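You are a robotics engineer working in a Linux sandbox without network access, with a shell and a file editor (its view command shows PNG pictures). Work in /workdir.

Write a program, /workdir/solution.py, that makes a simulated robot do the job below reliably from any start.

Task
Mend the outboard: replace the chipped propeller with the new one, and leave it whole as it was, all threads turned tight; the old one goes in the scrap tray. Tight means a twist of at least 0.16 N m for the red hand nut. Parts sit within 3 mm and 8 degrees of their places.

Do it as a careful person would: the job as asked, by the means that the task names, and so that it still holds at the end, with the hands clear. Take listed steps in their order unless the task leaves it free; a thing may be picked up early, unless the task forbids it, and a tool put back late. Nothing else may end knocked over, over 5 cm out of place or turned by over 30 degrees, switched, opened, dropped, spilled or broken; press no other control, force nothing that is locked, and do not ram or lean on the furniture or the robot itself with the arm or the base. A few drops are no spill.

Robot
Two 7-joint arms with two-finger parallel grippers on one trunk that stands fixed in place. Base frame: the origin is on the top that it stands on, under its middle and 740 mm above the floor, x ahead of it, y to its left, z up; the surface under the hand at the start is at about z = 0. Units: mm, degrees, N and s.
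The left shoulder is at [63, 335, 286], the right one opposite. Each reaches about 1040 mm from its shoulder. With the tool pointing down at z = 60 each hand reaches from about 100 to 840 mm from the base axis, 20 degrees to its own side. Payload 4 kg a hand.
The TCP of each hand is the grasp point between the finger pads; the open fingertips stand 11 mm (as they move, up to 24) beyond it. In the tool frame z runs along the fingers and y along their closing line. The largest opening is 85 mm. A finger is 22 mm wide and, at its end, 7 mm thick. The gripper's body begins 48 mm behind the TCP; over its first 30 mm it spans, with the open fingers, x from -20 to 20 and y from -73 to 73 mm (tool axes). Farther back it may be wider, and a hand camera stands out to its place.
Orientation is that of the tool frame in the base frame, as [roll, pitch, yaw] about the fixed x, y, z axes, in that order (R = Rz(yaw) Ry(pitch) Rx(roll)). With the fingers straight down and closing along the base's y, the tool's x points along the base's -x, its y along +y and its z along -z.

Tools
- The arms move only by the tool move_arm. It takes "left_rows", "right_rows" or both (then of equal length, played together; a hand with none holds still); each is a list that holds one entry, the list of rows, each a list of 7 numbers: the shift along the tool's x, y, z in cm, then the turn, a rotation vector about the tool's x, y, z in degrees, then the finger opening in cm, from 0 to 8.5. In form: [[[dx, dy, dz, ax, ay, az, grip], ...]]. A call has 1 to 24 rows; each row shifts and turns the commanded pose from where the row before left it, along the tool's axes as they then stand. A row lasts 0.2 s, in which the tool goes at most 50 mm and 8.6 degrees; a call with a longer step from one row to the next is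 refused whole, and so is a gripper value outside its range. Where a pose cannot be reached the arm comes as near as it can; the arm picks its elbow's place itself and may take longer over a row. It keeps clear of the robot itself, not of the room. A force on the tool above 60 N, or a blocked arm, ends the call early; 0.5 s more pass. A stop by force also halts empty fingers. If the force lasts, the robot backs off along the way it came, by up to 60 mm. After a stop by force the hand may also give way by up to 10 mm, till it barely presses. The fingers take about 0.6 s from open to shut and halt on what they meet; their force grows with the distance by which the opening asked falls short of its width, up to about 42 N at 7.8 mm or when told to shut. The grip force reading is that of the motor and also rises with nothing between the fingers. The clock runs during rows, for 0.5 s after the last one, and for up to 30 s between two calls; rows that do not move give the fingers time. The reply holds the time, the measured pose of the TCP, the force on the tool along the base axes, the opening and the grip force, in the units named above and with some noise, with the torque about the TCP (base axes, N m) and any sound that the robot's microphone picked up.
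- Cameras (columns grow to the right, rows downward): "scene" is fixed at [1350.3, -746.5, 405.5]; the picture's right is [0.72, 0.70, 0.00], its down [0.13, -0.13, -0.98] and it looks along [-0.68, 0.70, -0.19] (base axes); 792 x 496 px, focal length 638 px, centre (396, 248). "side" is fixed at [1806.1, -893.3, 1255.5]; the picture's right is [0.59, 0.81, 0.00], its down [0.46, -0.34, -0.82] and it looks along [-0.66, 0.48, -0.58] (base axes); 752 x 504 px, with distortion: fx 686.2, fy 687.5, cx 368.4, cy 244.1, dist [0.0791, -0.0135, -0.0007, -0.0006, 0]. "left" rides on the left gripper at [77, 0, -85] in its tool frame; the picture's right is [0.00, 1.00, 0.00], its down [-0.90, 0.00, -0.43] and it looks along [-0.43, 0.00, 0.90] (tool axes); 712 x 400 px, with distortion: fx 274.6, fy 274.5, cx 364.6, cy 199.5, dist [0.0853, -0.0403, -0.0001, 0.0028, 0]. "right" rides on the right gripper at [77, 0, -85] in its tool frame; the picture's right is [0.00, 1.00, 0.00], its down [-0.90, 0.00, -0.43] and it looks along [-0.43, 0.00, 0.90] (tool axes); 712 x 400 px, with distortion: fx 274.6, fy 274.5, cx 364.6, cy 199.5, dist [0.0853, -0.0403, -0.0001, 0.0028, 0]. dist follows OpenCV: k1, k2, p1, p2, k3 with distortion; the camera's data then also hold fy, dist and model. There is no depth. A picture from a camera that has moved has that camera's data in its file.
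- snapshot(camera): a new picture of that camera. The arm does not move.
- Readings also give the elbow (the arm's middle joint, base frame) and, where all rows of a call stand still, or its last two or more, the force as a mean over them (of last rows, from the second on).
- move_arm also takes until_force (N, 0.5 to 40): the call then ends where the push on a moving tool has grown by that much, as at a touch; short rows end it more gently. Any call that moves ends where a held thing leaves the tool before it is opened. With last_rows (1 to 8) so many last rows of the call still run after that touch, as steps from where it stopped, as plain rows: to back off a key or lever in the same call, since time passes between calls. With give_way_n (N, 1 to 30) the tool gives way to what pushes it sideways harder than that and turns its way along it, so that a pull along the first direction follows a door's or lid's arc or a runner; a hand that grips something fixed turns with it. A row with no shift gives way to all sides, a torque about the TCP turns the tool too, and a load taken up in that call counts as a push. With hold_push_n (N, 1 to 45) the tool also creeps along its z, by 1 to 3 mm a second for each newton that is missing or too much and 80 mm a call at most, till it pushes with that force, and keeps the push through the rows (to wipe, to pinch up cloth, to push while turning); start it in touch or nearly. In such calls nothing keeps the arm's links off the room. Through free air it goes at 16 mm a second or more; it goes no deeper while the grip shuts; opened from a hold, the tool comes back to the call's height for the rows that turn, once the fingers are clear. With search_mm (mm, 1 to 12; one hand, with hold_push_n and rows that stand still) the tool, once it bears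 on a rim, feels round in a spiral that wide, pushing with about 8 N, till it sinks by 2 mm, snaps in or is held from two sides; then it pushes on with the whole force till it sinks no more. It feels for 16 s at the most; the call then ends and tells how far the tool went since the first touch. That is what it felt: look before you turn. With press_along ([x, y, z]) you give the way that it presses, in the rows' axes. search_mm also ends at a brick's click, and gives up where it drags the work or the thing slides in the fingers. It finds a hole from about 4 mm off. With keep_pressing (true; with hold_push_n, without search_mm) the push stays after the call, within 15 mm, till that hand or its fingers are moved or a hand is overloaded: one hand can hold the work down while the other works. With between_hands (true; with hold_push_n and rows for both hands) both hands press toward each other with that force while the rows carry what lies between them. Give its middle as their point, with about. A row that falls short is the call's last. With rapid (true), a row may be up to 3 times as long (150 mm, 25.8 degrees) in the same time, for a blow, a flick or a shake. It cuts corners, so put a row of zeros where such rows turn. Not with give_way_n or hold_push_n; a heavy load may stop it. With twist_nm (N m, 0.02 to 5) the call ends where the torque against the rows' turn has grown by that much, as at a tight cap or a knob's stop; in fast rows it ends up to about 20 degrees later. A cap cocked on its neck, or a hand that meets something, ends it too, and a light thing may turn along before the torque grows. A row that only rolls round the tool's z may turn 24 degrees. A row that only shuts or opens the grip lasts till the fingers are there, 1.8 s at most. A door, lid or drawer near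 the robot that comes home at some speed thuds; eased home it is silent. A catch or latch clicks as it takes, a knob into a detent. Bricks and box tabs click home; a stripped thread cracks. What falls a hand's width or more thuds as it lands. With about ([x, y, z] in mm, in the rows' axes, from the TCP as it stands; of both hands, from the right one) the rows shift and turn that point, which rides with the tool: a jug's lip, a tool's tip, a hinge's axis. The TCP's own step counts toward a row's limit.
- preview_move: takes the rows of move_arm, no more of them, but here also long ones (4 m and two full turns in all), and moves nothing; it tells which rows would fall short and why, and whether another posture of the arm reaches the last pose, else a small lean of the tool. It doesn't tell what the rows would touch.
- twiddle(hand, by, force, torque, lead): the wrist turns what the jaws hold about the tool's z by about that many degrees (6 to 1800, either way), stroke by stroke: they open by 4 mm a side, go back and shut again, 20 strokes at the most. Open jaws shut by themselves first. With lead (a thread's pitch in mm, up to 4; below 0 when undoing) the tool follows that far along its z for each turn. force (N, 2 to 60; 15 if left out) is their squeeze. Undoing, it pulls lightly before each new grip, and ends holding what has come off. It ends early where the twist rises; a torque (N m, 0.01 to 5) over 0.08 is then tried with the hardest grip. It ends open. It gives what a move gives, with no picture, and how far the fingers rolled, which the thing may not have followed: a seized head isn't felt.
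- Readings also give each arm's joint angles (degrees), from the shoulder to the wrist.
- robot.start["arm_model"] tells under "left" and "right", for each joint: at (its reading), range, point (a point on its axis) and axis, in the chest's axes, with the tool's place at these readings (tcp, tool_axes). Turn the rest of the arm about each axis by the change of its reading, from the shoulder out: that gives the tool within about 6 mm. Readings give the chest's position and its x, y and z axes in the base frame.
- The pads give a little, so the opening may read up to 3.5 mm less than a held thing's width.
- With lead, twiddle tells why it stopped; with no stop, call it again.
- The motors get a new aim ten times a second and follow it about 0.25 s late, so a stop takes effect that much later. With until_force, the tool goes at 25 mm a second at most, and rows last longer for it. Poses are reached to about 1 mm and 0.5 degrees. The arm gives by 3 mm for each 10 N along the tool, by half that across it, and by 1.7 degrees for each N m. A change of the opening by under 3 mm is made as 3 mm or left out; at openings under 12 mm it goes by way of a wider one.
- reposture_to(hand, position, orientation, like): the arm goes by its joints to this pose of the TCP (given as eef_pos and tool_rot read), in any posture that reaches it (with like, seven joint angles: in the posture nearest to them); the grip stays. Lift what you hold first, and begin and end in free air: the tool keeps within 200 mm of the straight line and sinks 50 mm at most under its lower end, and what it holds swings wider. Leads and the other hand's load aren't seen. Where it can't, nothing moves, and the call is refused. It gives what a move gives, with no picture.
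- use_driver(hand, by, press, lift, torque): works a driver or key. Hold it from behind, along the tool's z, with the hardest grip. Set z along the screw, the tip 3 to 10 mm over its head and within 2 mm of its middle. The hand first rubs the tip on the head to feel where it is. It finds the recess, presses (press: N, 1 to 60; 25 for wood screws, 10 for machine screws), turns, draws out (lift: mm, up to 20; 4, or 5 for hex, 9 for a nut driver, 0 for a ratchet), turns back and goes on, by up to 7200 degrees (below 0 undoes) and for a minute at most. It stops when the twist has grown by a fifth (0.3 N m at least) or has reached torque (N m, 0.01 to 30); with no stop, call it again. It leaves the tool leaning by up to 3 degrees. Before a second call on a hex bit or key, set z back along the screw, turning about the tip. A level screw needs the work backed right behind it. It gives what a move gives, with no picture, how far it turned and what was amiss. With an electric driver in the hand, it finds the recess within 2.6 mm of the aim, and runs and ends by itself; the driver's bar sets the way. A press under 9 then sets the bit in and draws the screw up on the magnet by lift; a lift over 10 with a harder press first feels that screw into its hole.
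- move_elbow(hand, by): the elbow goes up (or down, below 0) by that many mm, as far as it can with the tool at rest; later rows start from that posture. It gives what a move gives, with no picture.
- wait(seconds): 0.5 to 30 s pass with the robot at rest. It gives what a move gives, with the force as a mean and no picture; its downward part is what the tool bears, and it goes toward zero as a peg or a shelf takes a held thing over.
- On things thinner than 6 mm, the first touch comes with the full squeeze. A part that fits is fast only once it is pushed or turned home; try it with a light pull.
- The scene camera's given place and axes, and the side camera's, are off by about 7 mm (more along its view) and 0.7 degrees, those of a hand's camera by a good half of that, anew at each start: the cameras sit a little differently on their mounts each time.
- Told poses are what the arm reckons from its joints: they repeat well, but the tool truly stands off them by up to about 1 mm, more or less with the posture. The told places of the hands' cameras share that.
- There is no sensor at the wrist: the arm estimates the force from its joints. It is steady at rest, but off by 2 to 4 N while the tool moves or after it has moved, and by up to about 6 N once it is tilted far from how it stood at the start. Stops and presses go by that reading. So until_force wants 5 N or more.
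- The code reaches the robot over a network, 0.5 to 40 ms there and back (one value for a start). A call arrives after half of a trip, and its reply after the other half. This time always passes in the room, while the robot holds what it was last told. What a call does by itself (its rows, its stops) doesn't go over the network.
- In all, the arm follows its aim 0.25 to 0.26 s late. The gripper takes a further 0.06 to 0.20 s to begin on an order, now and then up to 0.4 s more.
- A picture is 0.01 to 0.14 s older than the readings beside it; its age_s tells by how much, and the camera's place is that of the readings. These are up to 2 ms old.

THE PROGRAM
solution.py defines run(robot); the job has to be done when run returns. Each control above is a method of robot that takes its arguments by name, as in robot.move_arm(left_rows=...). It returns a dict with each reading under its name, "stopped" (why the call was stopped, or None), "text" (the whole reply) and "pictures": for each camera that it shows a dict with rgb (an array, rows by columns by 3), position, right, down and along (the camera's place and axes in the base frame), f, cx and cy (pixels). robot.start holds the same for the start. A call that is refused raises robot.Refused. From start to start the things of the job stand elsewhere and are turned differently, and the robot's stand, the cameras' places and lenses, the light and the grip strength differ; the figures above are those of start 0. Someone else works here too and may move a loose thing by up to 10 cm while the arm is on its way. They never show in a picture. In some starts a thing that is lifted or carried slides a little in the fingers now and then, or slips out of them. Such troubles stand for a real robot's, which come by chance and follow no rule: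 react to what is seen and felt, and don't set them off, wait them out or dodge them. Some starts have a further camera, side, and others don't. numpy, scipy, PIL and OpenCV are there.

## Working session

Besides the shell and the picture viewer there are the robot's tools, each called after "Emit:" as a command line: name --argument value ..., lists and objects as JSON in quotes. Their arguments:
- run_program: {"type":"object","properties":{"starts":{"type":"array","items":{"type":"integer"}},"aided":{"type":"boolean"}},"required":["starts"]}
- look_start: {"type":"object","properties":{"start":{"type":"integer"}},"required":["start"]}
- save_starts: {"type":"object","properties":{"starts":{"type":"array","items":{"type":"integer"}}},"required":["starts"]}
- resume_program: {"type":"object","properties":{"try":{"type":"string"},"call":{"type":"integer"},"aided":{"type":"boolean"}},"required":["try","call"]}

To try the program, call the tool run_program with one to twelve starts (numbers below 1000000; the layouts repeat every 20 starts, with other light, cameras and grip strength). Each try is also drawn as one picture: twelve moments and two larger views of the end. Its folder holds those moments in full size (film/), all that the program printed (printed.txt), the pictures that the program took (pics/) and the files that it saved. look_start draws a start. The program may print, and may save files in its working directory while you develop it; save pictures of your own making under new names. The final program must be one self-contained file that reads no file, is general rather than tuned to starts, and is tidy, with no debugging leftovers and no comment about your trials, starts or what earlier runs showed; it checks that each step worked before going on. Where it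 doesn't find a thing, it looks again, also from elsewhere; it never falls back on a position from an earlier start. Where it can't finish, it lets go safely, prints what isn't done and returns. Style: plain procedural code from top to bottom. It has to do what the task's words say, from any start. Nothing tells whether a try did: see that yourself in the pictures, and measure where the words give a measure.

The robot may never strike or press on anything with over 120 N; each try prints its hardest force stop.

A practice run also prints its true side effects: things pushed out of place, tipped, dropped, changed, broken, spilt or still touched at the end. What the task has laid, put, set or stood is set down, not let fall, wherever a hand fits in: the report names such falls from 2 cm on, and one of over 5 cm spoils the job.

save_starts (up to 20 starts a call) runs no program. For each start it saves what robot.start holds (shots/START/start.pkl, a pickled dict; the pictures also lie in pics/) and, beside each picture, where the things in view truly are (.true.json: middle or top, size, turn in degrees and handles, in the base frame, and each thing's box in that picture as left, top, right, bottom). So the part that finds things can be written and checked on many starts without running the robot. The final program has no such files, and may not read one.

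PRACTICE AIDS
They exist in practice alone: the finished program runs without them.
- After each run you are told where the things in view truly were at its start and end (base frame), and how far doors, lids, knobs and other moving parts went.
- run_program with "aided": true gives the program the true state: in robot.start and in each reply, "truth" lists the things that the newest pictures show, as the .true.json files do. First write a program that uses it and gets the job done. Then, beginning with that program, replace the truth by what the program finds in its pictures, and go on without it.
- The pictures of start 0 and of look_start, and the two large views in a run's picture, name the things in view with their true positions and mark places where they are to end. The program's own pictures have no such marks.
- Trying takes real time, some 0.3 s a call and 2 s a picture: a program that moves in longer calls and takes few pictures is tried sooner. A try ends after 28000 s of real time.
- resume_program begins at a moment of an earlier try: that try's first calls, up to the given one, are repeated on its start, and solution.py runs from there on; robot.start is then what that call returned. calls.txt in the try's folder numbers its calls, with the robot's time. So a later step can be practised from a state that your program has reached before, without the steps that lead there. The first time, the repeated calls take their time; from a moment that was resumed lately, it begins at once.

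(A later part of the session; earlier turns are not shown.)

View /workdir/dev/scenes0.png

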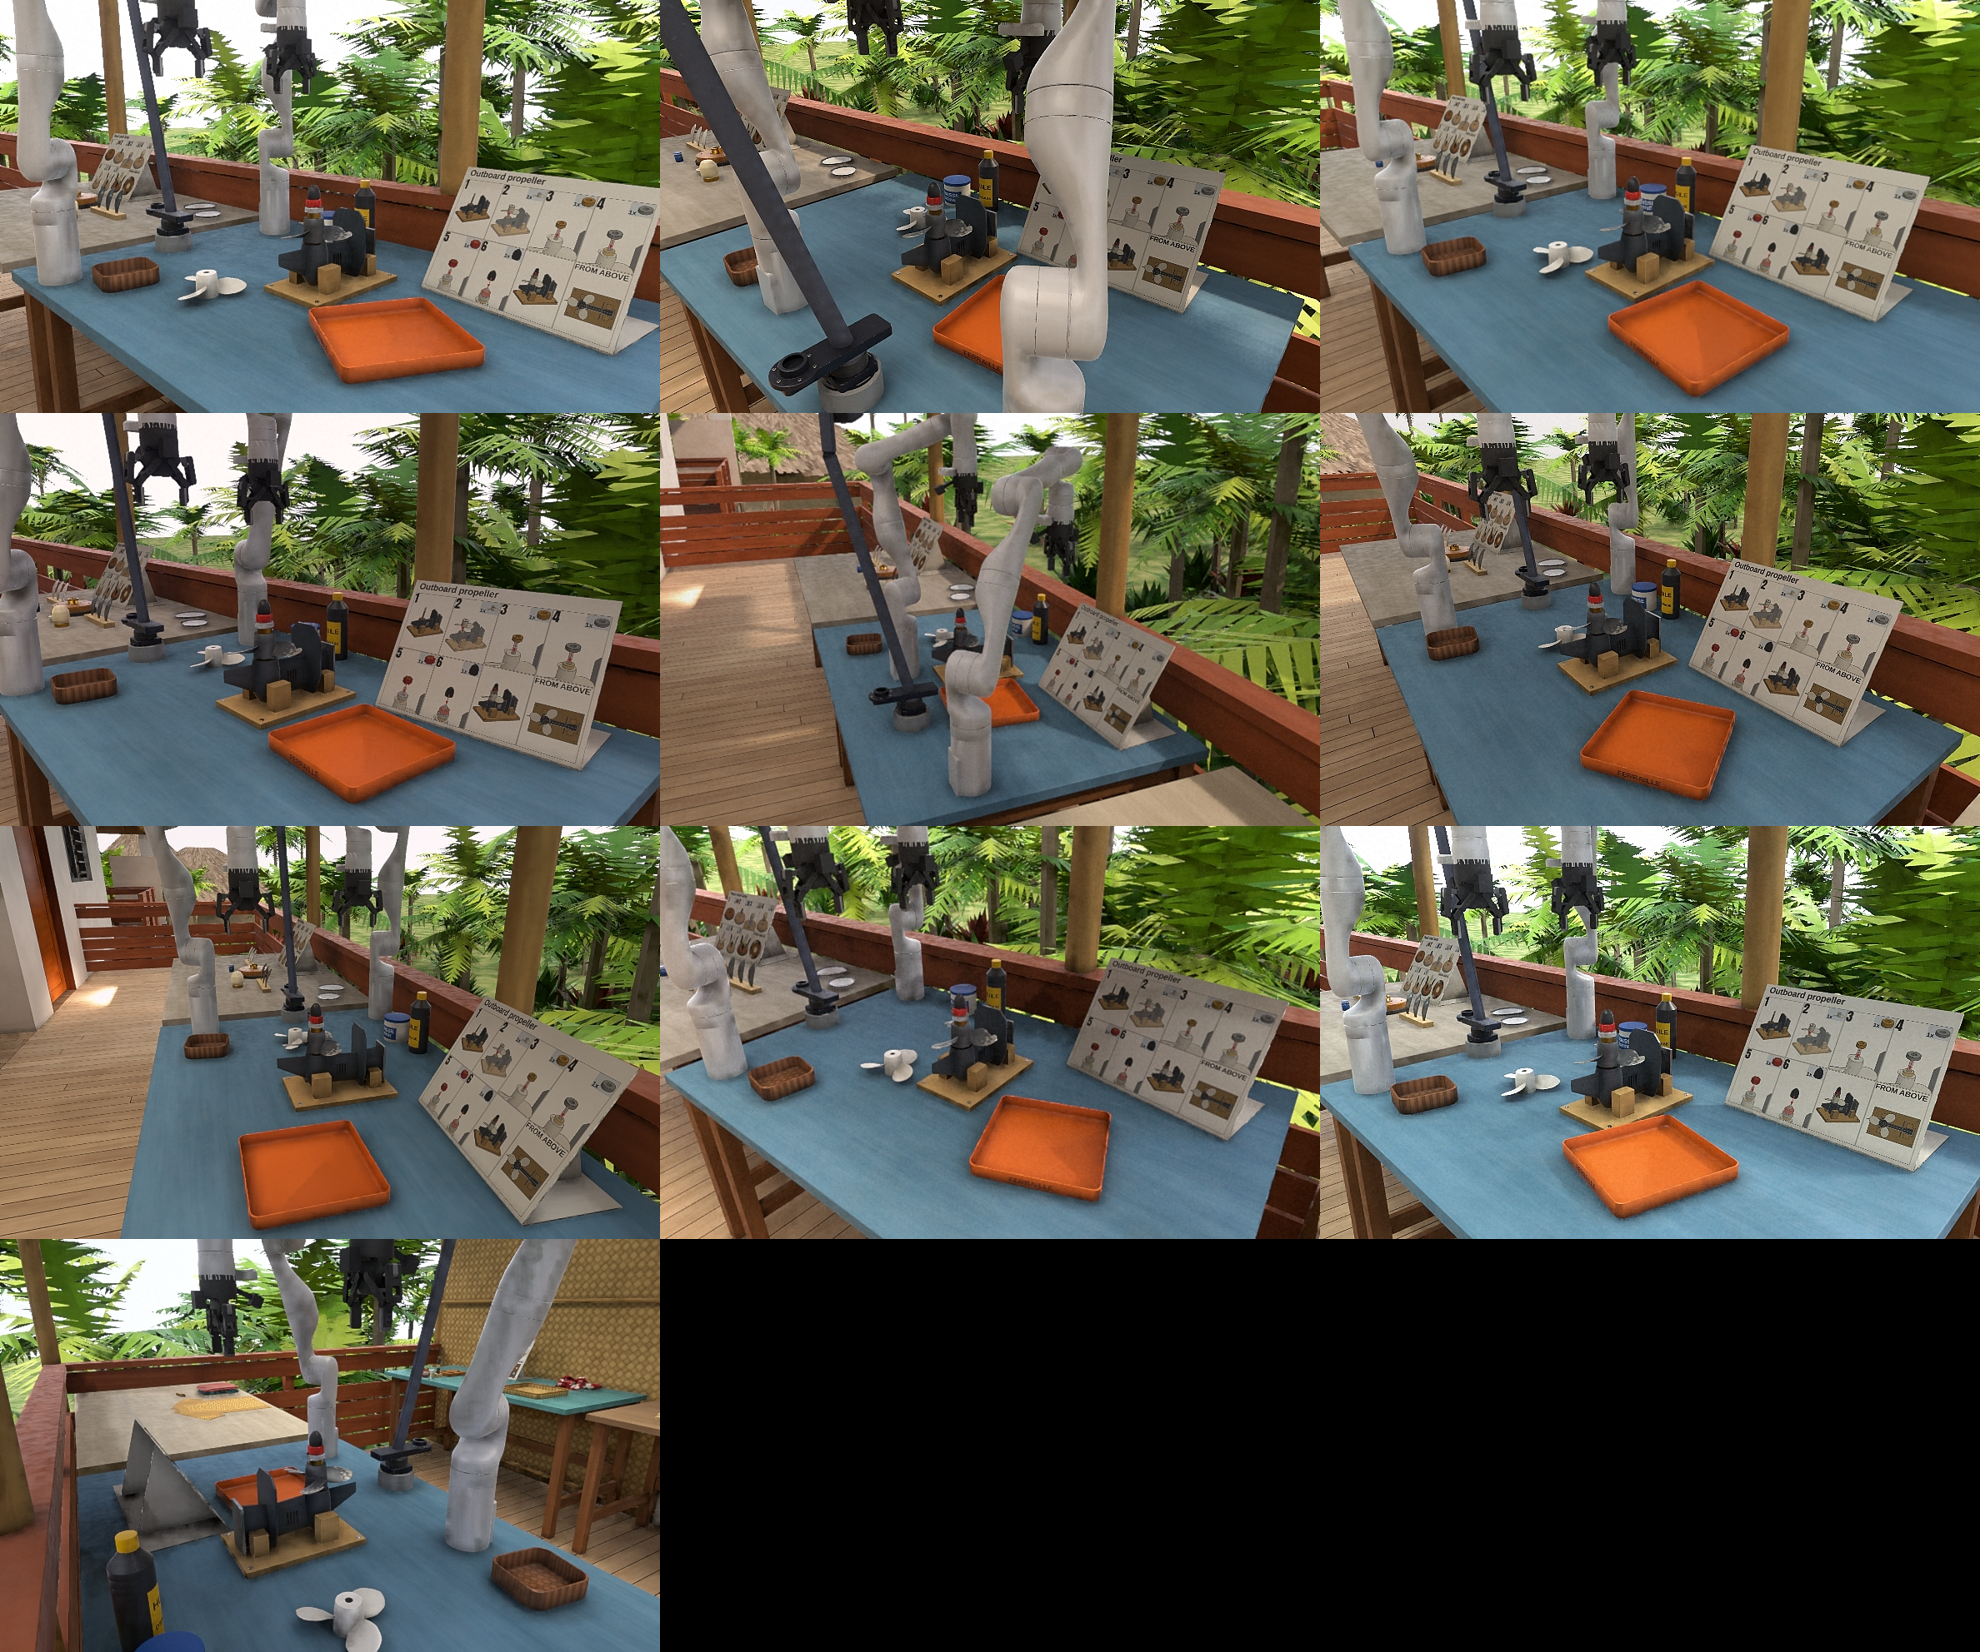

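```bash
cd /workdir; python3 -c "
from PIL import Image
im=Image.open('shots/0/pics/000_scene.png')
im.crop((500,190,792,430)).resize((1460,1200),Image.LANCZOS).save('dev/a.png')
im=Image.open('shots/3/pics/000_scene.png')
im.crop((220,200,460,400)).resize((1440,1200),Image.LANCZOS).save('dev/b.png')
"
```

```text
(no output)
```

View /workdir/dev/a.png

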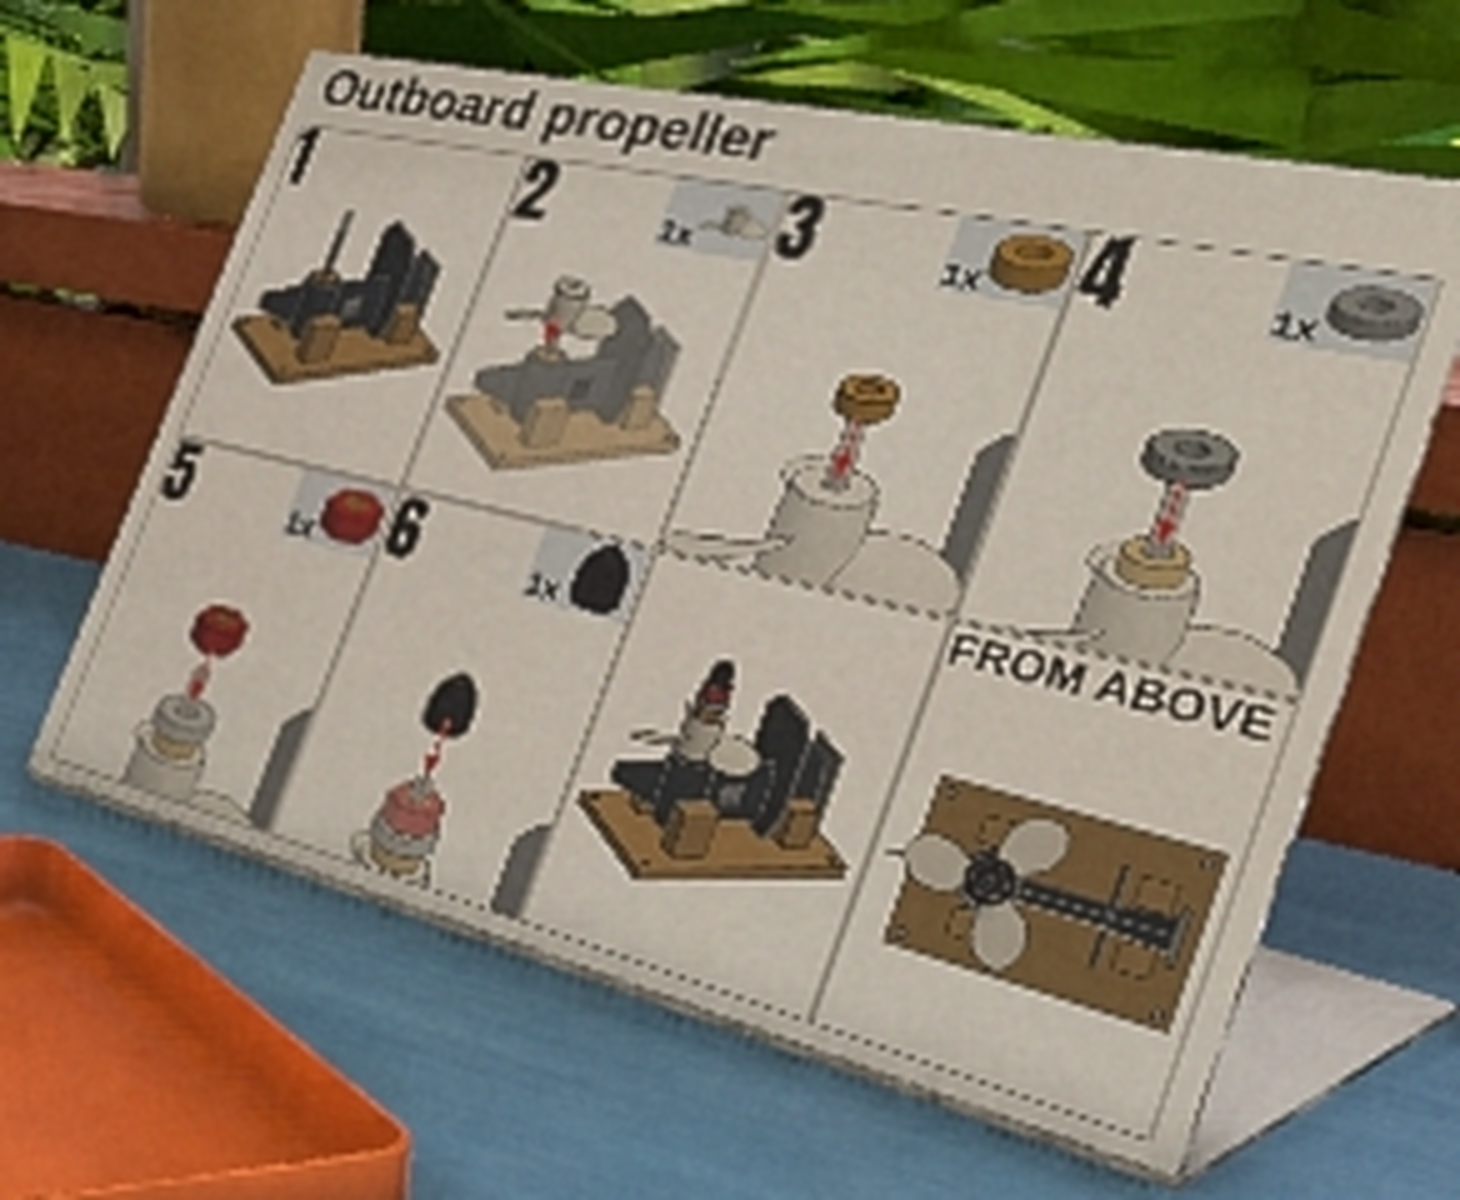

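View /workdir/dev/b.png

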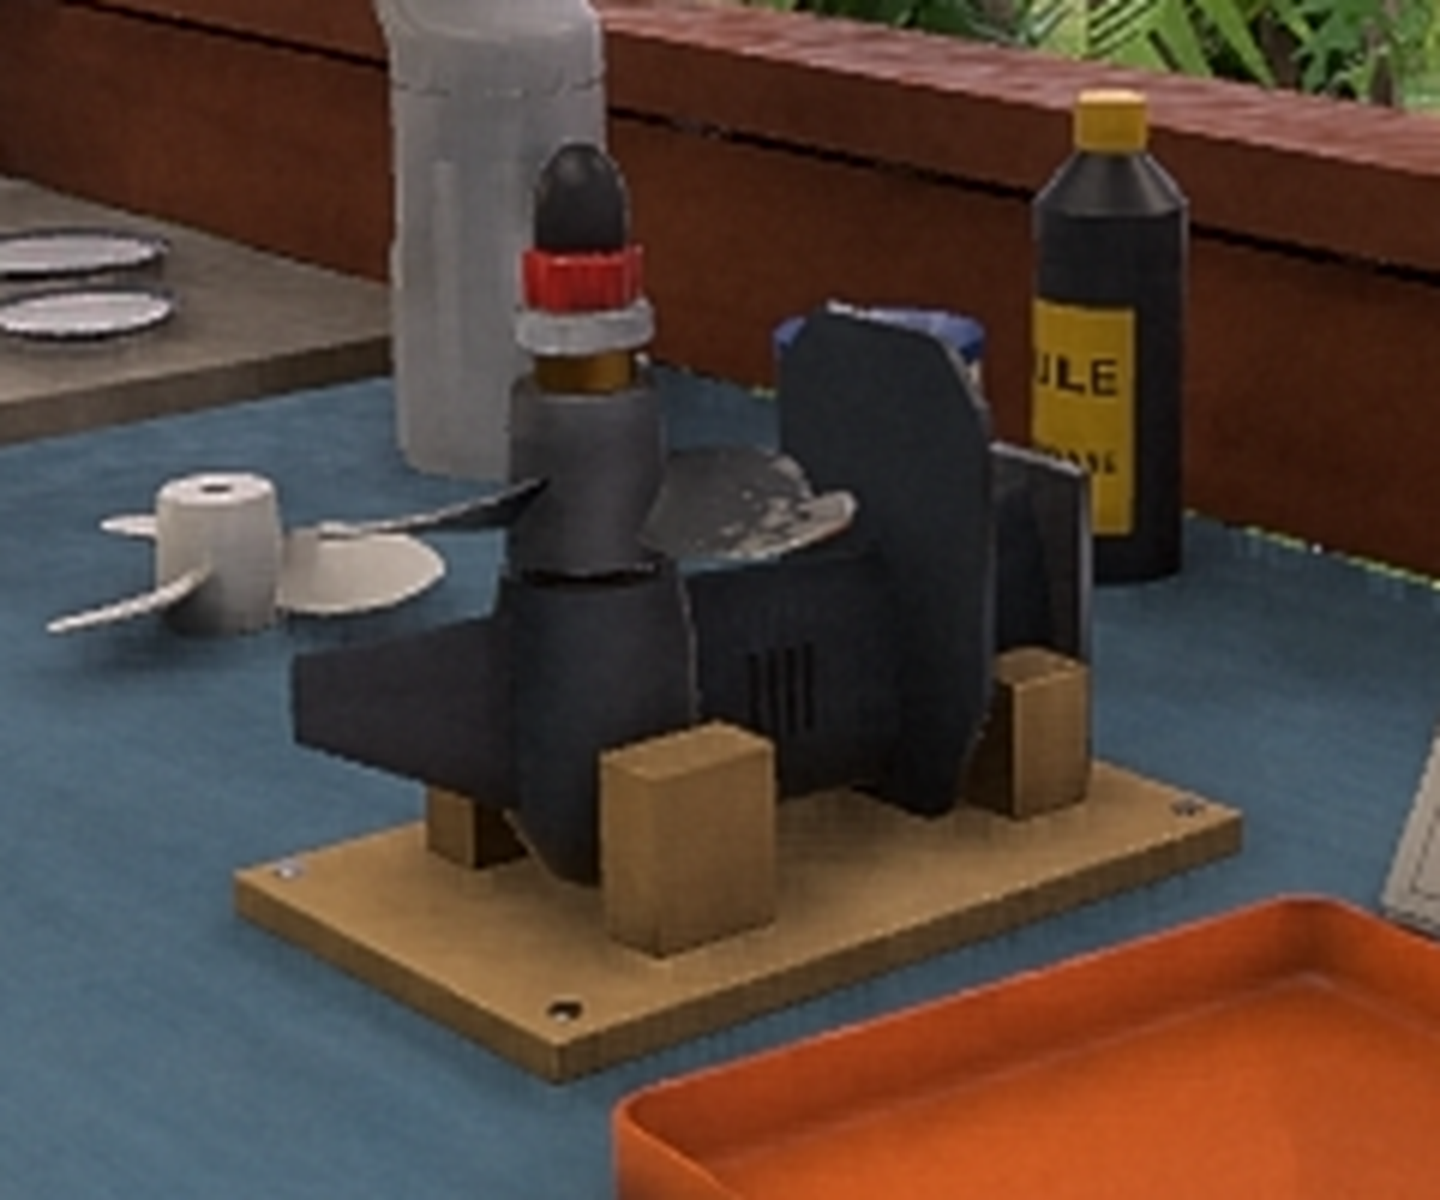

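```bash
cd /workdir; cat > dev/lib0.py <<'E'
import math, time, pickle
import numpy as np, cv2
from scipy.spatial.transform import Rotation as Rot

def rot(rpy): return Rot.from_euler('xyz', rpy, degrees=True).as_matrix()
def down(yaw, tilt=0.0):
    return Rot.from_euler('z', yaw, degrees=True).as_matrix() @ np.diag([-1.,1,-1]) @ Rot.from_euler('y', tilt, degrees=True).as_matrix()
S={}
def init(robot):
    S['robot']=robot; S['last']=robot.start
    S['grip']={h:min(85,robot.start[h+'_finger_gap']) for h in('left','right')}
def pose(h):
    r=S['last']; return np.array(r[h+'_eef_pos'],float), rot(r[h+'_tool_rot'])
def show(tag,h,r=None):
    r=r or S['last']
    print(tag,'t',r['time_s'],r[h+'_eef_pos'],r[h+'_tool_rot'],'F',r[h+'_contact_force'],'T',r[h+'_wrist_torque'],'gap',r[h+'_finger_gap'],r[h+'_gripper_force'],'j',r[h+'_joint angles'],'stop',r['stopped'])
def rows_to(p,R,p1,R1,grip,step=45,turn=8):
    rv=Rot.from_matrix(R.T@R1).as_rotvec()
    n=max(1,math.ceil(np.linalg.norm(p1-p)/step),math.ceil(np.degrees(np.linalg.norm(rv))/turn))
    dR=Rot.from_rotvec(rv/n).as_matrix(); rows=[]
    for i in range(n):
        rows.append([*(R.T@(p1-p)/n/10),*np.degrees(rv/n),grip/10]); R=R@dR
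    return [[float(x) for x in r] for r in rows]
def play(h,rows,**kw):
    for i in range(0,len(rows),24):
        S['last']=S['robot'].move_arm(**{h+'_rows':[rows[i:i+24]]},**kw)
        if S['last']['stopped']: break
    return S['last']
def go(h,p1,R1=None,grip=None,step=45,turn=8,**kw):
    p,R=pose(h)
    if grip is not None: S['grip'][h]=grip
    return play(h,rows_to(p,R,np.array(p1,float),R if R1 is None else R1,S['grip'][h],step,turn),**kw)
def jaws(h,g):
    S['grip'][h]=g
    return play(h,[[0,0,0,0,0,0,g/10]])
def snap(c):
    r=S['robot'].snapshot(camera=c); return r
def truth(name,r=None):
    r=r or S['robot'].start
    t=r['truth']; t=t['things'] if isinstance(t,dict) else t
    for x in t:
        if x['name']==name: return x
E
cat dev/lib0.py > solution.py; cat >> solution.py <<'E'
def run(robot):
    init(robot)
    print(list(robot.start.keys())); print(robot.start['truth'])
    sh=np.array(truth('red hand nut')['centre'][:2]); new=np.array(truth('new propeller')['handles'][0][:2])
    h='right'
    go('left',[300,330,440],down(0)); show('l','left')
    t=time.time()
    r=go(h,[*sh,330],down(0)); show('above',h); print(time.time()-t,list(r.keys()),list(r.get('pictures',{})));print(r['text'])
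    t=time.time(); r=snap(h); print(time.time()-t,list(r.keys()),r['text'],r.get('truth'))
    go(h,[*sh,265],down(0)); show('above',h); snap(h)
    go(h,[*sh,222],down(0)); show('above',h); snap(h)
    go(h,[*sh,290],down(0)); 
    go(h,[sh[0]-60,sh[1],230],down(0,-30)); show('tilt',h); snap(h)
    go(h,[*sh,330],down(0)); 
    go(h,[*new,330],down(0)); snap(h)
    go(h,[*new,120],down(0)); snap(h)
    go(h,[new[0]+50,new[1],80],down(0)); snap(h)
    go(h,[*new,50],down(0)); snap(h)
    go(h,[*new,330],down(0))
E
```

```text
(no output)
```

Emit:
run_program --starts '[0]' --aided true

```text
start 0: the program ran to its end; ended at 21 s after 20 calls; force stops 0; side effects: none; picture: runs/002_start0/film.png
truly, at the start (base frame, mm): new propeller middle [406.0, -156.0, 26.0], turned 26.0 degrees; brass spacer middle [550.0, 30.0, 176.0], turned 0.0 degrees; zinc anode ring middle [550.0, 30.0, 188.0], turned 0.0 degrees; red hand nut middle [550.0, 30.0, 201.0], turned 0.0 degrees; black cone cap middle [550.0, 30.0, 225.0], turned 0.0 degrees; chipped propeller middle [554.0, 16.0, 144.0], turned 0.0 degrees; scrap tray top [825.0, -54.0, 4.0], turned -31.0 degrees; gear oil bottle middle [370.0, 410.0, 96.0], turned 0.0 degrees
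truly, at the end (base frame, mm): new propeller middle [406.0, -156.0, 26.0], turned 26.0 degrees; brass spacer middle [550.0, 30.0, 176.0], turned 0.0 degrees; zinc anode ring middle [550.0, 30.0, 188.0], turned 0.0 degrees; red hand nut middle [550.0, 30.0, 201.0], turned 0.0 degrees; black cone cap middle [550.0, 30.0, 225.0], turned 0.0 degrees; chipped propeller middle [554.0, 16.0, 144.0], turned 0.0 degrees; scrap tray top [825.0, -54.0, 4.0], turned -31.0 degrees; gear oil bottle middle [370.0, 410.0, 96.0], turned 0.0 degrees; peg basket middle [190.0, -230.0, 20.0], turned -9.0 degrees; marine grease tub middle [250.0, 390.0, 40.0], turned 0.0 degrees
_elbow: [-9.0, 358.9, 700.1]
right_eef_pos: [549.2, 30.5, 329.9]
right_tool_rot: [-179.8, -0.2, 180.0]
right_contact_force: [-0.2, 1.3, -0.3]
right_wrist_torque: [-0.12, -0.08, -0.21]
right_finger_gap: 85.2
right_gripper_force: 0.0
right_joint angles: [35.7, 45.6, -1.9, 33.6, 1.4, 101.1, 143.2]
right_elbow: [306.9, -159.0, 580.3]
right joints allow a turn about the tool's z of: [330.0, -30.0]
chest position: [0.2, -0.0, 285.8]
chest axes: [[1.0, 0.0, 0.0001], [0.0, 1.0, 0.0], [-0.0001, 0.0, 1.0]]
0.7309298515319824 ['stopped', 'text', 'taken', 'truth', 'pictures'] taken [{'name': 'new propeller', 'centre': [406.0, -156.0, 26.0], 'size': [150.0, 140.0, 52.0], 'yaw': 26.0, 'tilt': 0, 'foot_top_z': [0.0, 52.0], 'handles': [[396.0, -145.0, 44.0]]}, {'name': 'brass spacer', 'centre': [550.0, 30.0, 176.0], 'size': [30.0, 30.0, 12.0], 'yaw': 0.0, 'tilt': 0, 'foot_top_z': [170.0, 182.0]}, {'name': 'zinc anode ring', 'centre': [550.0, 30.0, 188.0], 'size': [39.0, 39.0, 11.0], 'yaw': 0.0, 'tilt': 0, 'foot_top_z': [182.0, 193.0]}, {'name': 'red hand nut', 'centre': [550.0, 30.0, 201.0], 'size': [34.0, 34.0, 16.0], 'yaw': 0.0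, 'tilt': 0, 'foot_top_z': [193.0, 209.0]}, {'name': 'black cone cap', 'centre': [550.0, 30.0, 225.0], 'size': [28.0, 28.0, 30.0], 'yaw': 0.0, 'tilt': 0, 'foot_top_z': [210.0, 240.0]}, {'name': 'chipped propeller', 'centre': [554.0, 16.0, 144.0], 'size': [150.0, 140.0, 52.0], 'yaw': 0.0, 'tilt': 0, 'foot_top_z': [118.0, 170.0], 'handles': [[550.0, 30.0, 162.0]]}, {'name': 'scrap tray', 'top': [825.0, -54.0, 4.0], 'size': [234.0, 234.0], 'yaw': -31.0}, {'name': 'gear oil bottle', 'centre': [370.0, 410.0, 96.0], 'size': [60.0, 60.0, 192.0], 'yaw': 0.0, 'tilt': 0, 'foot_top_z': [0.0, 192.0]}, {'name': 'marine grease tub', 'centre': [250.0, 390.0, 40.0], 'size': [88.0, 88.0, 80.0], 'yaw': 0.0, 'tilt': 0, 'foot_top_z': [0.0, 80.0]}, {'name': 'scrap tray', 'centre': [825.0, -54.0, 15.0], 'size': [240.0, 240.0, 30.0], 'yaw': -31.0, 'tilt': 0, 'foot_top_z': [0.0, 30.0]}]
above t 5.0 [550.7, 29.8, 266.4] [179.8, 0.2, 179.9] F [0.7, 0.5, 0.4] T [-0.07, 0.17, -0.12] gap 85.2 0.1 j [36.0, 44.1, -0.4, 48.1, 0.3, 87.6, 143.7] stop None
above t 6.5 [550.8, 29.5, 221.8] [-179.9, 0.0, -180.0] F [0.7, 0.7, 0.2] T [-0.12, -0.02, -0.11] gap 85.2 0.0 j [35.7, 45.2, -1.0, 54.2, 0.7, 80.7, 143.4] stop None
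tilt t 9.8 [490.3, 29.3, 230.5] [179.7, 30.2, -180.0] F [0.1, 1.7, -1.0] T [-0.16, -0.21, -0.19] gap 85.2 0.1 j [61.0, 26.0, 12.5, 96.3, 26.8, 41.3, 111.8] stop None
```

```bash
cd /workdir; ls runs/002_start0 runs/002_start0/*/; cat runs/002_start0/calls.txt | cut -c1-200; cut -c1-400 runs/002_start0/printed.txt | head -40
cat > dev/mont.py <<'E'
import sys
from PIL import Image, ImageDraw
out=sys.argv[1]; cols=int(sys.argv[2]); fs=sys.argv[3:]
ims=[Image.open(f).convert('RGB') for f in fs]
w=max(i.width for i in ims);h=max(i.height for i in ims)
W=Image.new('RGB',(cols*w,((len(ims)+cols-1)//cols)*h))
for k,(i,f) in enumerate(zip(ims,fs)):
    ImageDraw.Draw(i).text((3,3),f[-28:],fill=(255,255,0))
    W.paste(i,((k%cols)*w,(k//cols)*h))
W.save(out)
E
python3 dev/mont.py dev/m.png 2 $(ls runs/002_start0/pics/*right.png | tail -8)
```

```text
runs/002_start0:
calls.txt
film
film.png
pics
printed.txt
solution.py

runs/002_start0/film/:
00_0s.png
01_0s.png
02_5s.png
03_5s.png
04_5s.png
05_11s.png
06_11s.png
07_17s.png
08_17s.png
09_17s.png
10_21s.png
11_21s.png

runs/002_start0/pics/:
000_left.json
000_left.png
000_right.json
000_right.png
000_scene.json
000_scene.png
000_side.json
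000_side.png
003_right.json
003_right.png
006_right.json
006_right.png
008_right.json
008_right.png
011_right.json
011_right.png
015_right.json
015_right.png
017_right.json
017_right.png
020_right.json
020_right.png
022_right.json
022_right.png
1 2.1 s move_arm
2 4.1 s move_arm
3 4.1 s snapshot
4 5.0 s move_arm
5 5.1 s snapshot
6 6.5 s move_arm
7 6.6 s snapshot
8 8.3 s move_arm
9 9.8 s move_arm
10 9.8 s snapshot
11 11.5 s move_arm
12 13.4 s move_arm
13 13.5 s snapshot
14 15.2 s move_arm
15 15.2 s snapshot
16 16.9 s move_arm
17 16.9 s snapshot
18 18.0 s move_arm
19 18.0 s snapshot
20 20.7 s move_arm
['stopped', 'text', 'time_s', 'left_eef_pos', 'left_tool_rot', 'left_contact_force', 'left_wrist_torque', 'left_finger_gap', 'left_gripper_force', 'left_joint angles', 'left_elbow', 'right_eef_pos', 'right_tool_rot', 'right_contact_force', 'right_wrist_torque', 'right_finger_gap', 'right_gripper_force', 'right_joint angles', 'right_elbow', 'chest position', 'chest axes', 'truth', 'pictures', 'arm_
[{'name': 'new propeller', 'centre': [406.0, -156.0, 26.0], 'size': [150.0, 140.0, 52.0], 'yaw': 26.0, 'tilt': 0, 'foot_top_z': [0.0, 52.0], 'handles': [[396.0, -145.0, 44.0]]}, {'name': 'brass spacer', 'centre': [550.0, 30.0, 176.0], 'size': [30.0, 30.0, 12.0], 'yaw': 0.0, 'tilt': 0, 'foot_top_z': [170.0, 182.0]}, {'name': 'zinc anode ring', 'centre': [550.0, 30.0, 188.0], 'size': [39.0, 39.0, 11
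l t 2.1 [300.4, 329.7, 441.0] [-180.0, 0.0, -180.0] F [-0.7, 1.0, 0.4] T [-0.12, -0.03, 0.09] gap 85.2 0.1 j [18.3, -10.4, 14.1, 90.9, 2.5, 99.1, 175.9] stop None
above t 4.1 [549.2, 30.5, 329.9] [-179.8, -0.2, 180.0] F [-0.2, 1.3, -0.3] T [-0.12, -0.08, -0.21] gap 85.2 0.0 j [35.7, 45.6, -1.9, 33.6, 1.4, 101.1, 143.2] stop None
1.543752670288086 ['stopped', 'text', 'time_s', 'left_eef_pos', 'left_tool_rot', 'left_contact_force', 'left_wrist_torque', 'left_finger_gap', 'left_gripper_force', 'left_joint angles', 'left_elbow', 'right_eef_pos', 'right_tool_rot', 'right_contact_force', 'right_wrist_torque', 'right_finger_gap', 'right_gripper_force', 'right_joint angles', 'right_elbow', "right joints allow a turn about the too
time_s: 4.1
left_eef_pos: [300.3, 329.7, 440.9]
left_tool_rot: [-180.0, 0.1, -180.0]
left_contact_force: [-0.7, 1.0, 0.6]
left_wrist_torque: [-0.11, -0.04, 0.07]
left_finger_gap: 85.2
left_gripper_force: 0.2
left_joint angles: [18.3, -10.4, 14.0, 90.9, 2.5, 99.1, 175.9]
left_elbow: [-9.0, 358.9, 700.1]
right_eef_pos: [549.2, 30.5, 329.9]
right_tool_rot: [-179.8, -0.2, 180.0]
right_contact_force: [-0.2, 1.3, -0.3]
right_wrist_torque: [-0.12, -0.08, -0.21]
right_finger_gap: 85.2
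right_gripper_force: 0.0
right_joint angles: [35.7, 45.6, -1.9, 33.6, 1.4, 101.1, 143.2]
right_elbow: [306.9, -159.0, 580.3]
right joints allow a turn about the tool's z of: [330.0, -30.0]
chest position: [0.2, -0.0, 285.8]
chest axes: [[1.0, 0.0, 0.0001], [0.0, 1.0, 0.0], [-0.0001, 0.0, 1.0]]
0.7309298515319824 ['stopped', 'text', 'taken', 'truth', 'pictures'] taken [{'name': 'new propeller', 'centre': [406.0, -156.0, 26.0], 'size': [150.0, 140.0, 52.0], 'yaw': 26.0, 'tilt': 0, 'foot_top_z': [0.0, 52.0], 'handles': [[396.0, -145.0, 44.0]]}, {'name': 'brass spacer', 'centre': [550.0, 30.0, 176.0], 'size': [30.0, 30.0, 12.0], 'yaw': 0.0, 'tilt': 0, 'foot_top_z': [170.0, 182.0]}, {'name':
above t 5.0 [550.7, 29.8, 266.4] [179.8, 0.2, 179.9] F [0.7, 0.5, 0.4] T [-0.07, 0.17, -0.12] gap 85.2 0.1 j [36.0, 44.1, -0.4, 48.1, 0.3, 87.6, 143.7] stop None
above t 6.5 [550.8, 29.5, 221.8] [-179.9, 0.0, -180.0] F [0.7, 0.7, 0.2] T [-0.12, -0.02, -0.11] gap 85.2 0.0 j [35.7, 45.2, -1.0, 54.2, 0.7, 80.7, 143.4] stop None
tilt t 9.8 [490.3, 29.3, 230.5] [179.7, 30.2, -180.0] F [0.1, 1.7, -1.0] T [-0.16, -0.21, -0.19] gap 85.2 0.1 j [61.0, 26.0, 12.5, 96.3, 26.8, 41.3, 111.8] stop None
```

View /workdir/dev/m.png

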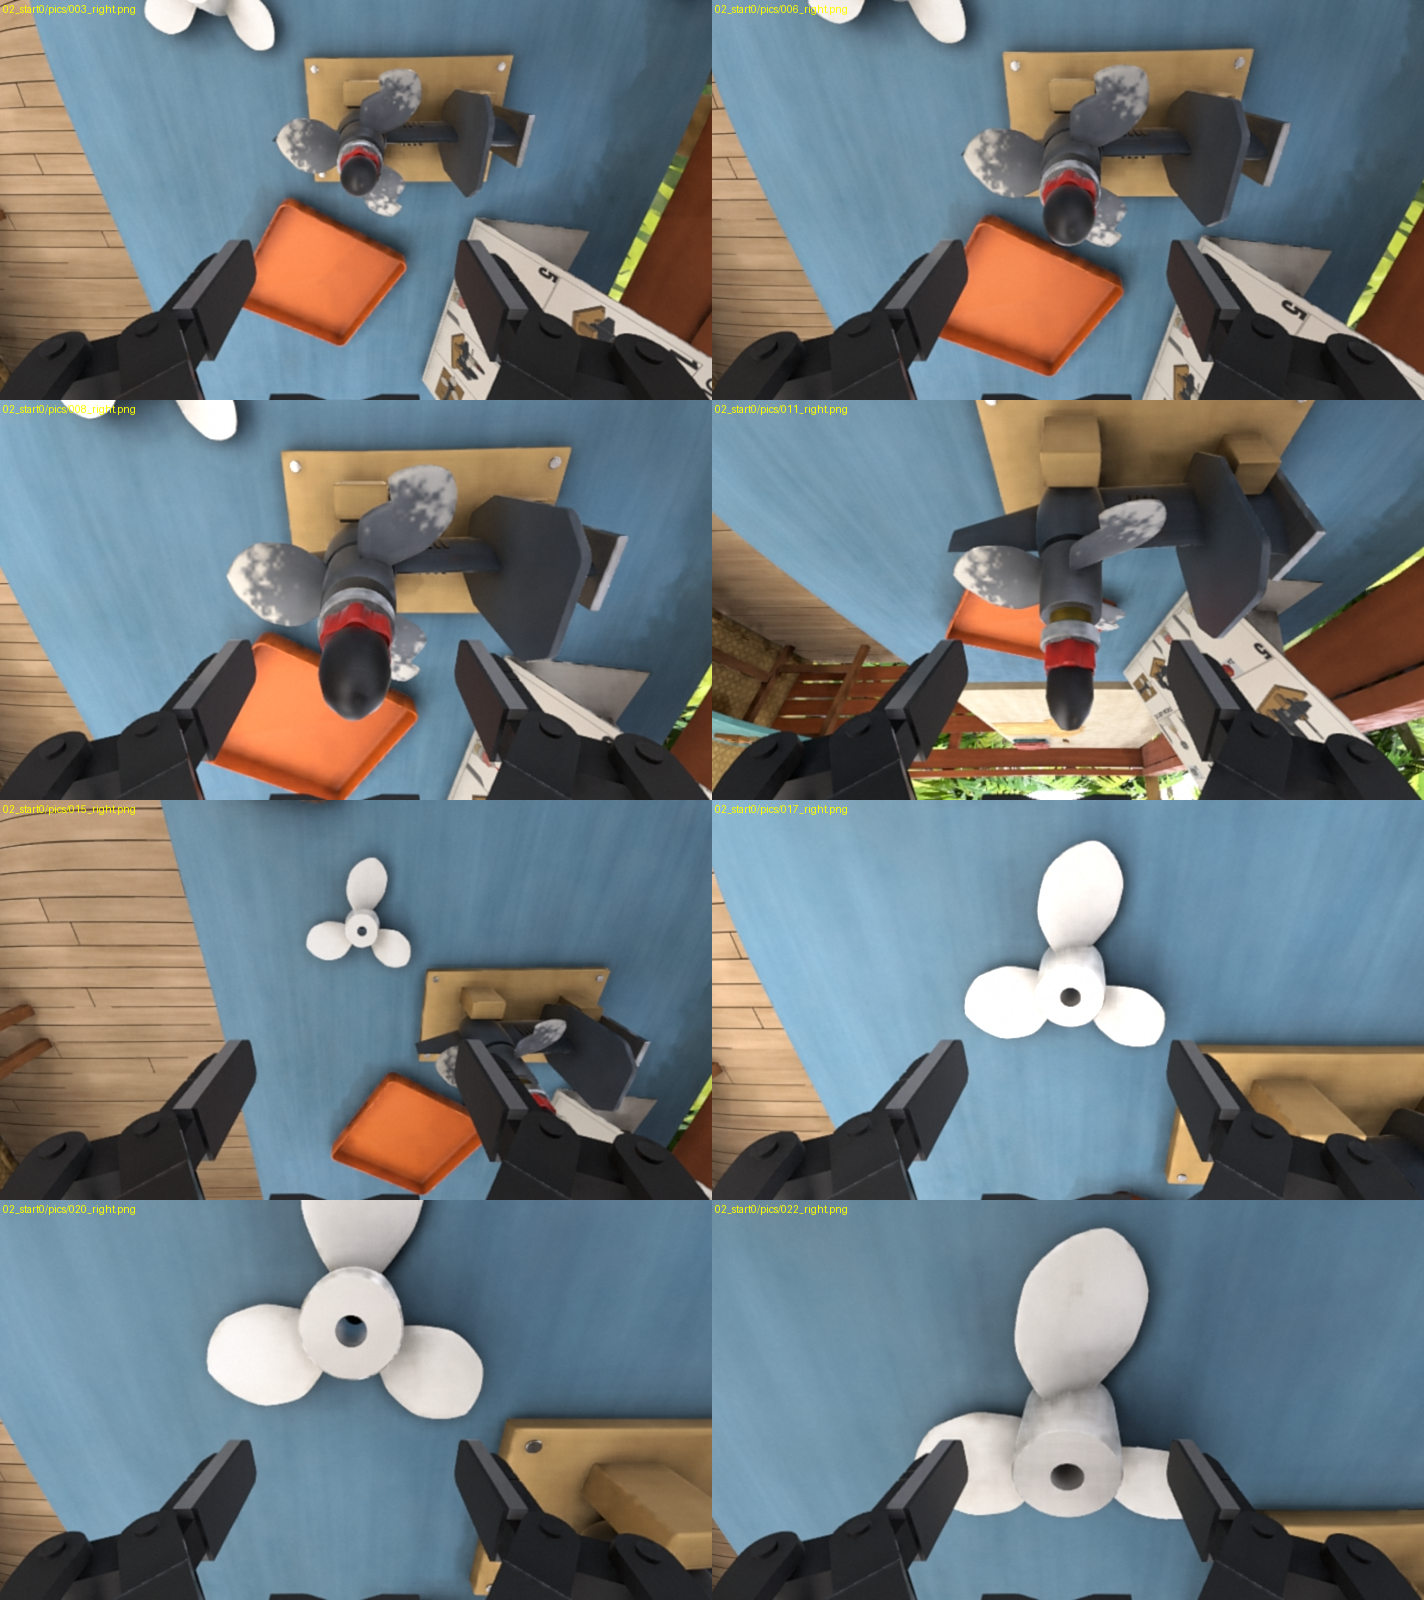

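```bash
cd /workdir; cat dev/lib0.py > solution.py; cat >> solution.py <<'E'
def rel(h,d,n=1,still=0,**kw):
    p,R=pose(h); d=R.T@np.array(d,float)/n/10; g=S['grip'][h]/10
    return play(h,[[*map(float,d),0,0,0,g]]*n+[[0,0,0,0,0,0,g]]*still,**kw)
def extra(r):
    print('   EXTRA',[l for l in r['text'].split('\n') if not l.startswith(('left','right','chest','time'))], {k:v for k,v in r.items() if not k.startswith(('left','right','chest','time','text','truth','pict'))})
def tr(name,r):
    t=truth(name,r); print('   TRUE',t and (name,t['centre'],t['yaw'],t['tilt']))
def run(robot):
    init(robot)
    sh=np.array(truth('red hand nut')['centre'][:2]); 
    h='right'
    go('left',[300,330,440],down(0))
    go(h,[*sh,300],down(90),50); show('above',h)
    for i in range(3): rel(h,[0,0,0]); show('zero',h)
    for i in range(4): rel(h,[0.3,0,0]); show('x.3',h)
    for i in range(2): rel(h,[0,0,0]); show('zero',h)
    for i in range(3): go(h,[*sh,300],down(90)); show('corr',h)
    go(h,[*sh,235],down(90),step=20); show('down',h)
    for i in range(2): rel(h,[0,0,0]); show('zero',h)
    go(h,[*sh,235],down(90)); show('corr',h)
    r=jaws(h,0); show('shut',h); extra(r); snap(h)
    for i in range(8):
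        r=rel(h,[0,0,2],1,2); show('pull',h); extra(r); tr('black cone cap',r)
    r=rel(h,[0,0,30],3,2); show('pull',h); extra(r); r=snap(h);tr('black cone cap',r)
E
```

```text
(no output)
```

Emit:
run_program --starts '[0]' --aided true

```text
start 0: the program ran to its end; ended at 30 s after 30 calls; force stops 0; side effects: none; picture: runs/003_start0/film.png
truly, at the start (base frame, mm): new propeller middle [406.0, -156.0, 26.0], turned 26.0 degrees; brass spacer middle [550.0, 30.0, 176.0], turned 0.0 degrees; zinc anode ring middle [550.0, 30.0, 188.0], turned 0.0 degrees; red hand nut middle [550.0, 30.0, 201.0], turned 0.0 degrees; black cone cap middle [550.0, 30.0, 225.0], turned 0.0 degrees; chipped propeller middle [554.0, 16.0, 144.0], turned 0.0 degrees; scrap tray top [825.0, -54.0, 4.0], turned -31.0 degrees; gear oil bottle middle [370.0, 410.0, 96.0], turned 0.0 degrees
truly, at the end (base frame, mm): new propeller middle [406.0, -156.0, 26.0], turned 26.0 degrees; brass spacer middle [550.0, 30.0, 176.0], turned 0.0 degrees; zinc anode ring middle [550.0, 30.0, 188.0], turned 0.0 degrees; red hand nut middle [550.0, 30.0, 201.0], turned 0.0 degrees; black cone cap middle [550.0, 30.0, 225.0], turned 0.0 degrees; chipped propeller middle [554.0, 16.0, 144.0], turned 0.0 degrees; scrap tray top [825.0, -54.0, 4.0], turned -31.0 degrees; gear oil bottle middle [370.0, 410.0, 96.0], turned 0.0 degrees; marine grease tub middle [250.0, 390.0, 40.0], turned 0.0 degrees
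one
shut t 18.4 [501.6, -9.7, 329.0] [-179.7, 0.8, -110.2] F [0.6, 0.5, 0.2] T [-0.07, 0.06, -0.04] gap 0.0 33.4 j [10.0, 62.5, -106.7, 56.3, 74.4, 117.1, 175.5] stop None
   EXTRA [] {'stopped': None}
pull t 19.6 [501.6, -10.1, 331.0] [-179.7, 0.8, -110.2] F [0.8, 1.2, 0.4] T [-0.17, 0.06, -0.1] gap 0.0 34.0 j [10.1, 62.2, -106.6, 56.0, 74.3, 117.3, 175.7] stop None
   EXTRA [] {'stopped': None}
   TRUE ('black cone cap', [550.0, 30.0, 225.0], 0.0, 0)
pull t 20.7 [500.7, -10.1, 332.0] [-179.7, 0.8, -110.2] F [0.6, 1.0, 0.3] T [-0.13, 0.03, -0.07] gap 0.0 33.9 j [10.2, 62.1, -106.6, 55.9, 74.2, 117.4, 175.7] stop None
   EXTRA [] {'stopped': None}
   TRUE ('black cone cap', [550.0, 30.0, 225.0], 0.0, 0)
pull t 22.0 [500.4, -9.8, 334.4] [-179.5, 1.3, -110.2] F [1.0, 0.5, 0.3] T [-0.03, 0.09, -0.07] gap 0.0 33.1 j [9.9, 61.9, -106.8, 56.3, 74.2, 117.1, 175.5] stop None
   EXTRA [] {'stopped': None}
   TRUE ('black cone cap', [550.0, 30.0, 225.0], 0.0, 0)
pull t 23.2 [499.8, -10.5, 336.1] [-179.5, 1.2, -110.2] F [1.0, 0.9, 0.4] T [-0.12, 0.07, -0.07] gap 0.0 34.3 j [9.9, 61.7, -106.8, 56.2, 74.0, 117.2, 175.5] stop None
   EXTRA [] {'stopped': None}
   TRUE ('black cone cap', [550.0, 30.0, 225.0], 0.0, 0)
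pull t 24.5 [499.7, -10.5, 337.3] [-179.5, 1.2, -110.2] F [0.7, 1.0, 0.5] T [-0.12, 0.04, -0.06] gap 0.0 33.6 j [10.0, 61.6, -106.8, 56.0, 74.0, 117.3, 175.6] stop None
   EXTRA [] {'stopped': None}
   TRUE ('black cone cap', [550.0, 30.0, 225.0], 0.0, 0)
pull t 25.2 [499.7, -10.5, 337.3] [-179.5, 1.2, -110.2] F [0.9, 0.8, 0.4] T [-0.1, 0.06, -0.06] gap 0.0 34.3 j [10.0, 61.6, -106.8, 56.0, 74.0, 117.3, 175.6] stop None
   EXTRA [] {'stopped': None}
   TRUE ('black cone cap', [550.0, 30.0, 225.0], 0.0, 0)
pull t 26.4 [499.0, -9.8, 339.2] [-179.5, 1.2, -110.2] F [1.0, 1.3, -0.1] T [-0.17, 0.08, -0.1] gap 0.0 33.8 j [10.2, 61.4, -106.8, 55.7, 73.9, 117.4, 175.6] stop None
   EXTRA [] {'stopped': None}
   TRUE ('black cone cap', [550.0, 30.0, 225.0], 0.0, 0)
pull t 28.2 [498.4, -10.0, 341.4] [-179.5, 1.2, -110.2] F [0.8, 0.8, 0.0] T [-0.06, 0.05, -0.07] gap 0.0 33.7 j [10.2, 61.2, -106.7, 55.5, 73.8, 117.6, 175.7] stop None
   EXTRA [] {'stopped': None}
   TRUE ('black cone cap', [550.0, 30.0, 225.0], 0.0, 0)
pull t 29.7 [498.4, -10.0, 341.5] [-179.5, 1.2, -110.2] F [0.9, 0.7, 0.0] T [-0.05, 0.05, -0.06] gap 0.0 33.5 j [10.2, 61.2, -106.7, 55.5, 73.8, 117.6, 175.7] stop None
   EXTRA [] {'stopped': None}
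   TRUE ('black cone cap', [550.0, 30.0, 225.0], 0.0, 0)
```

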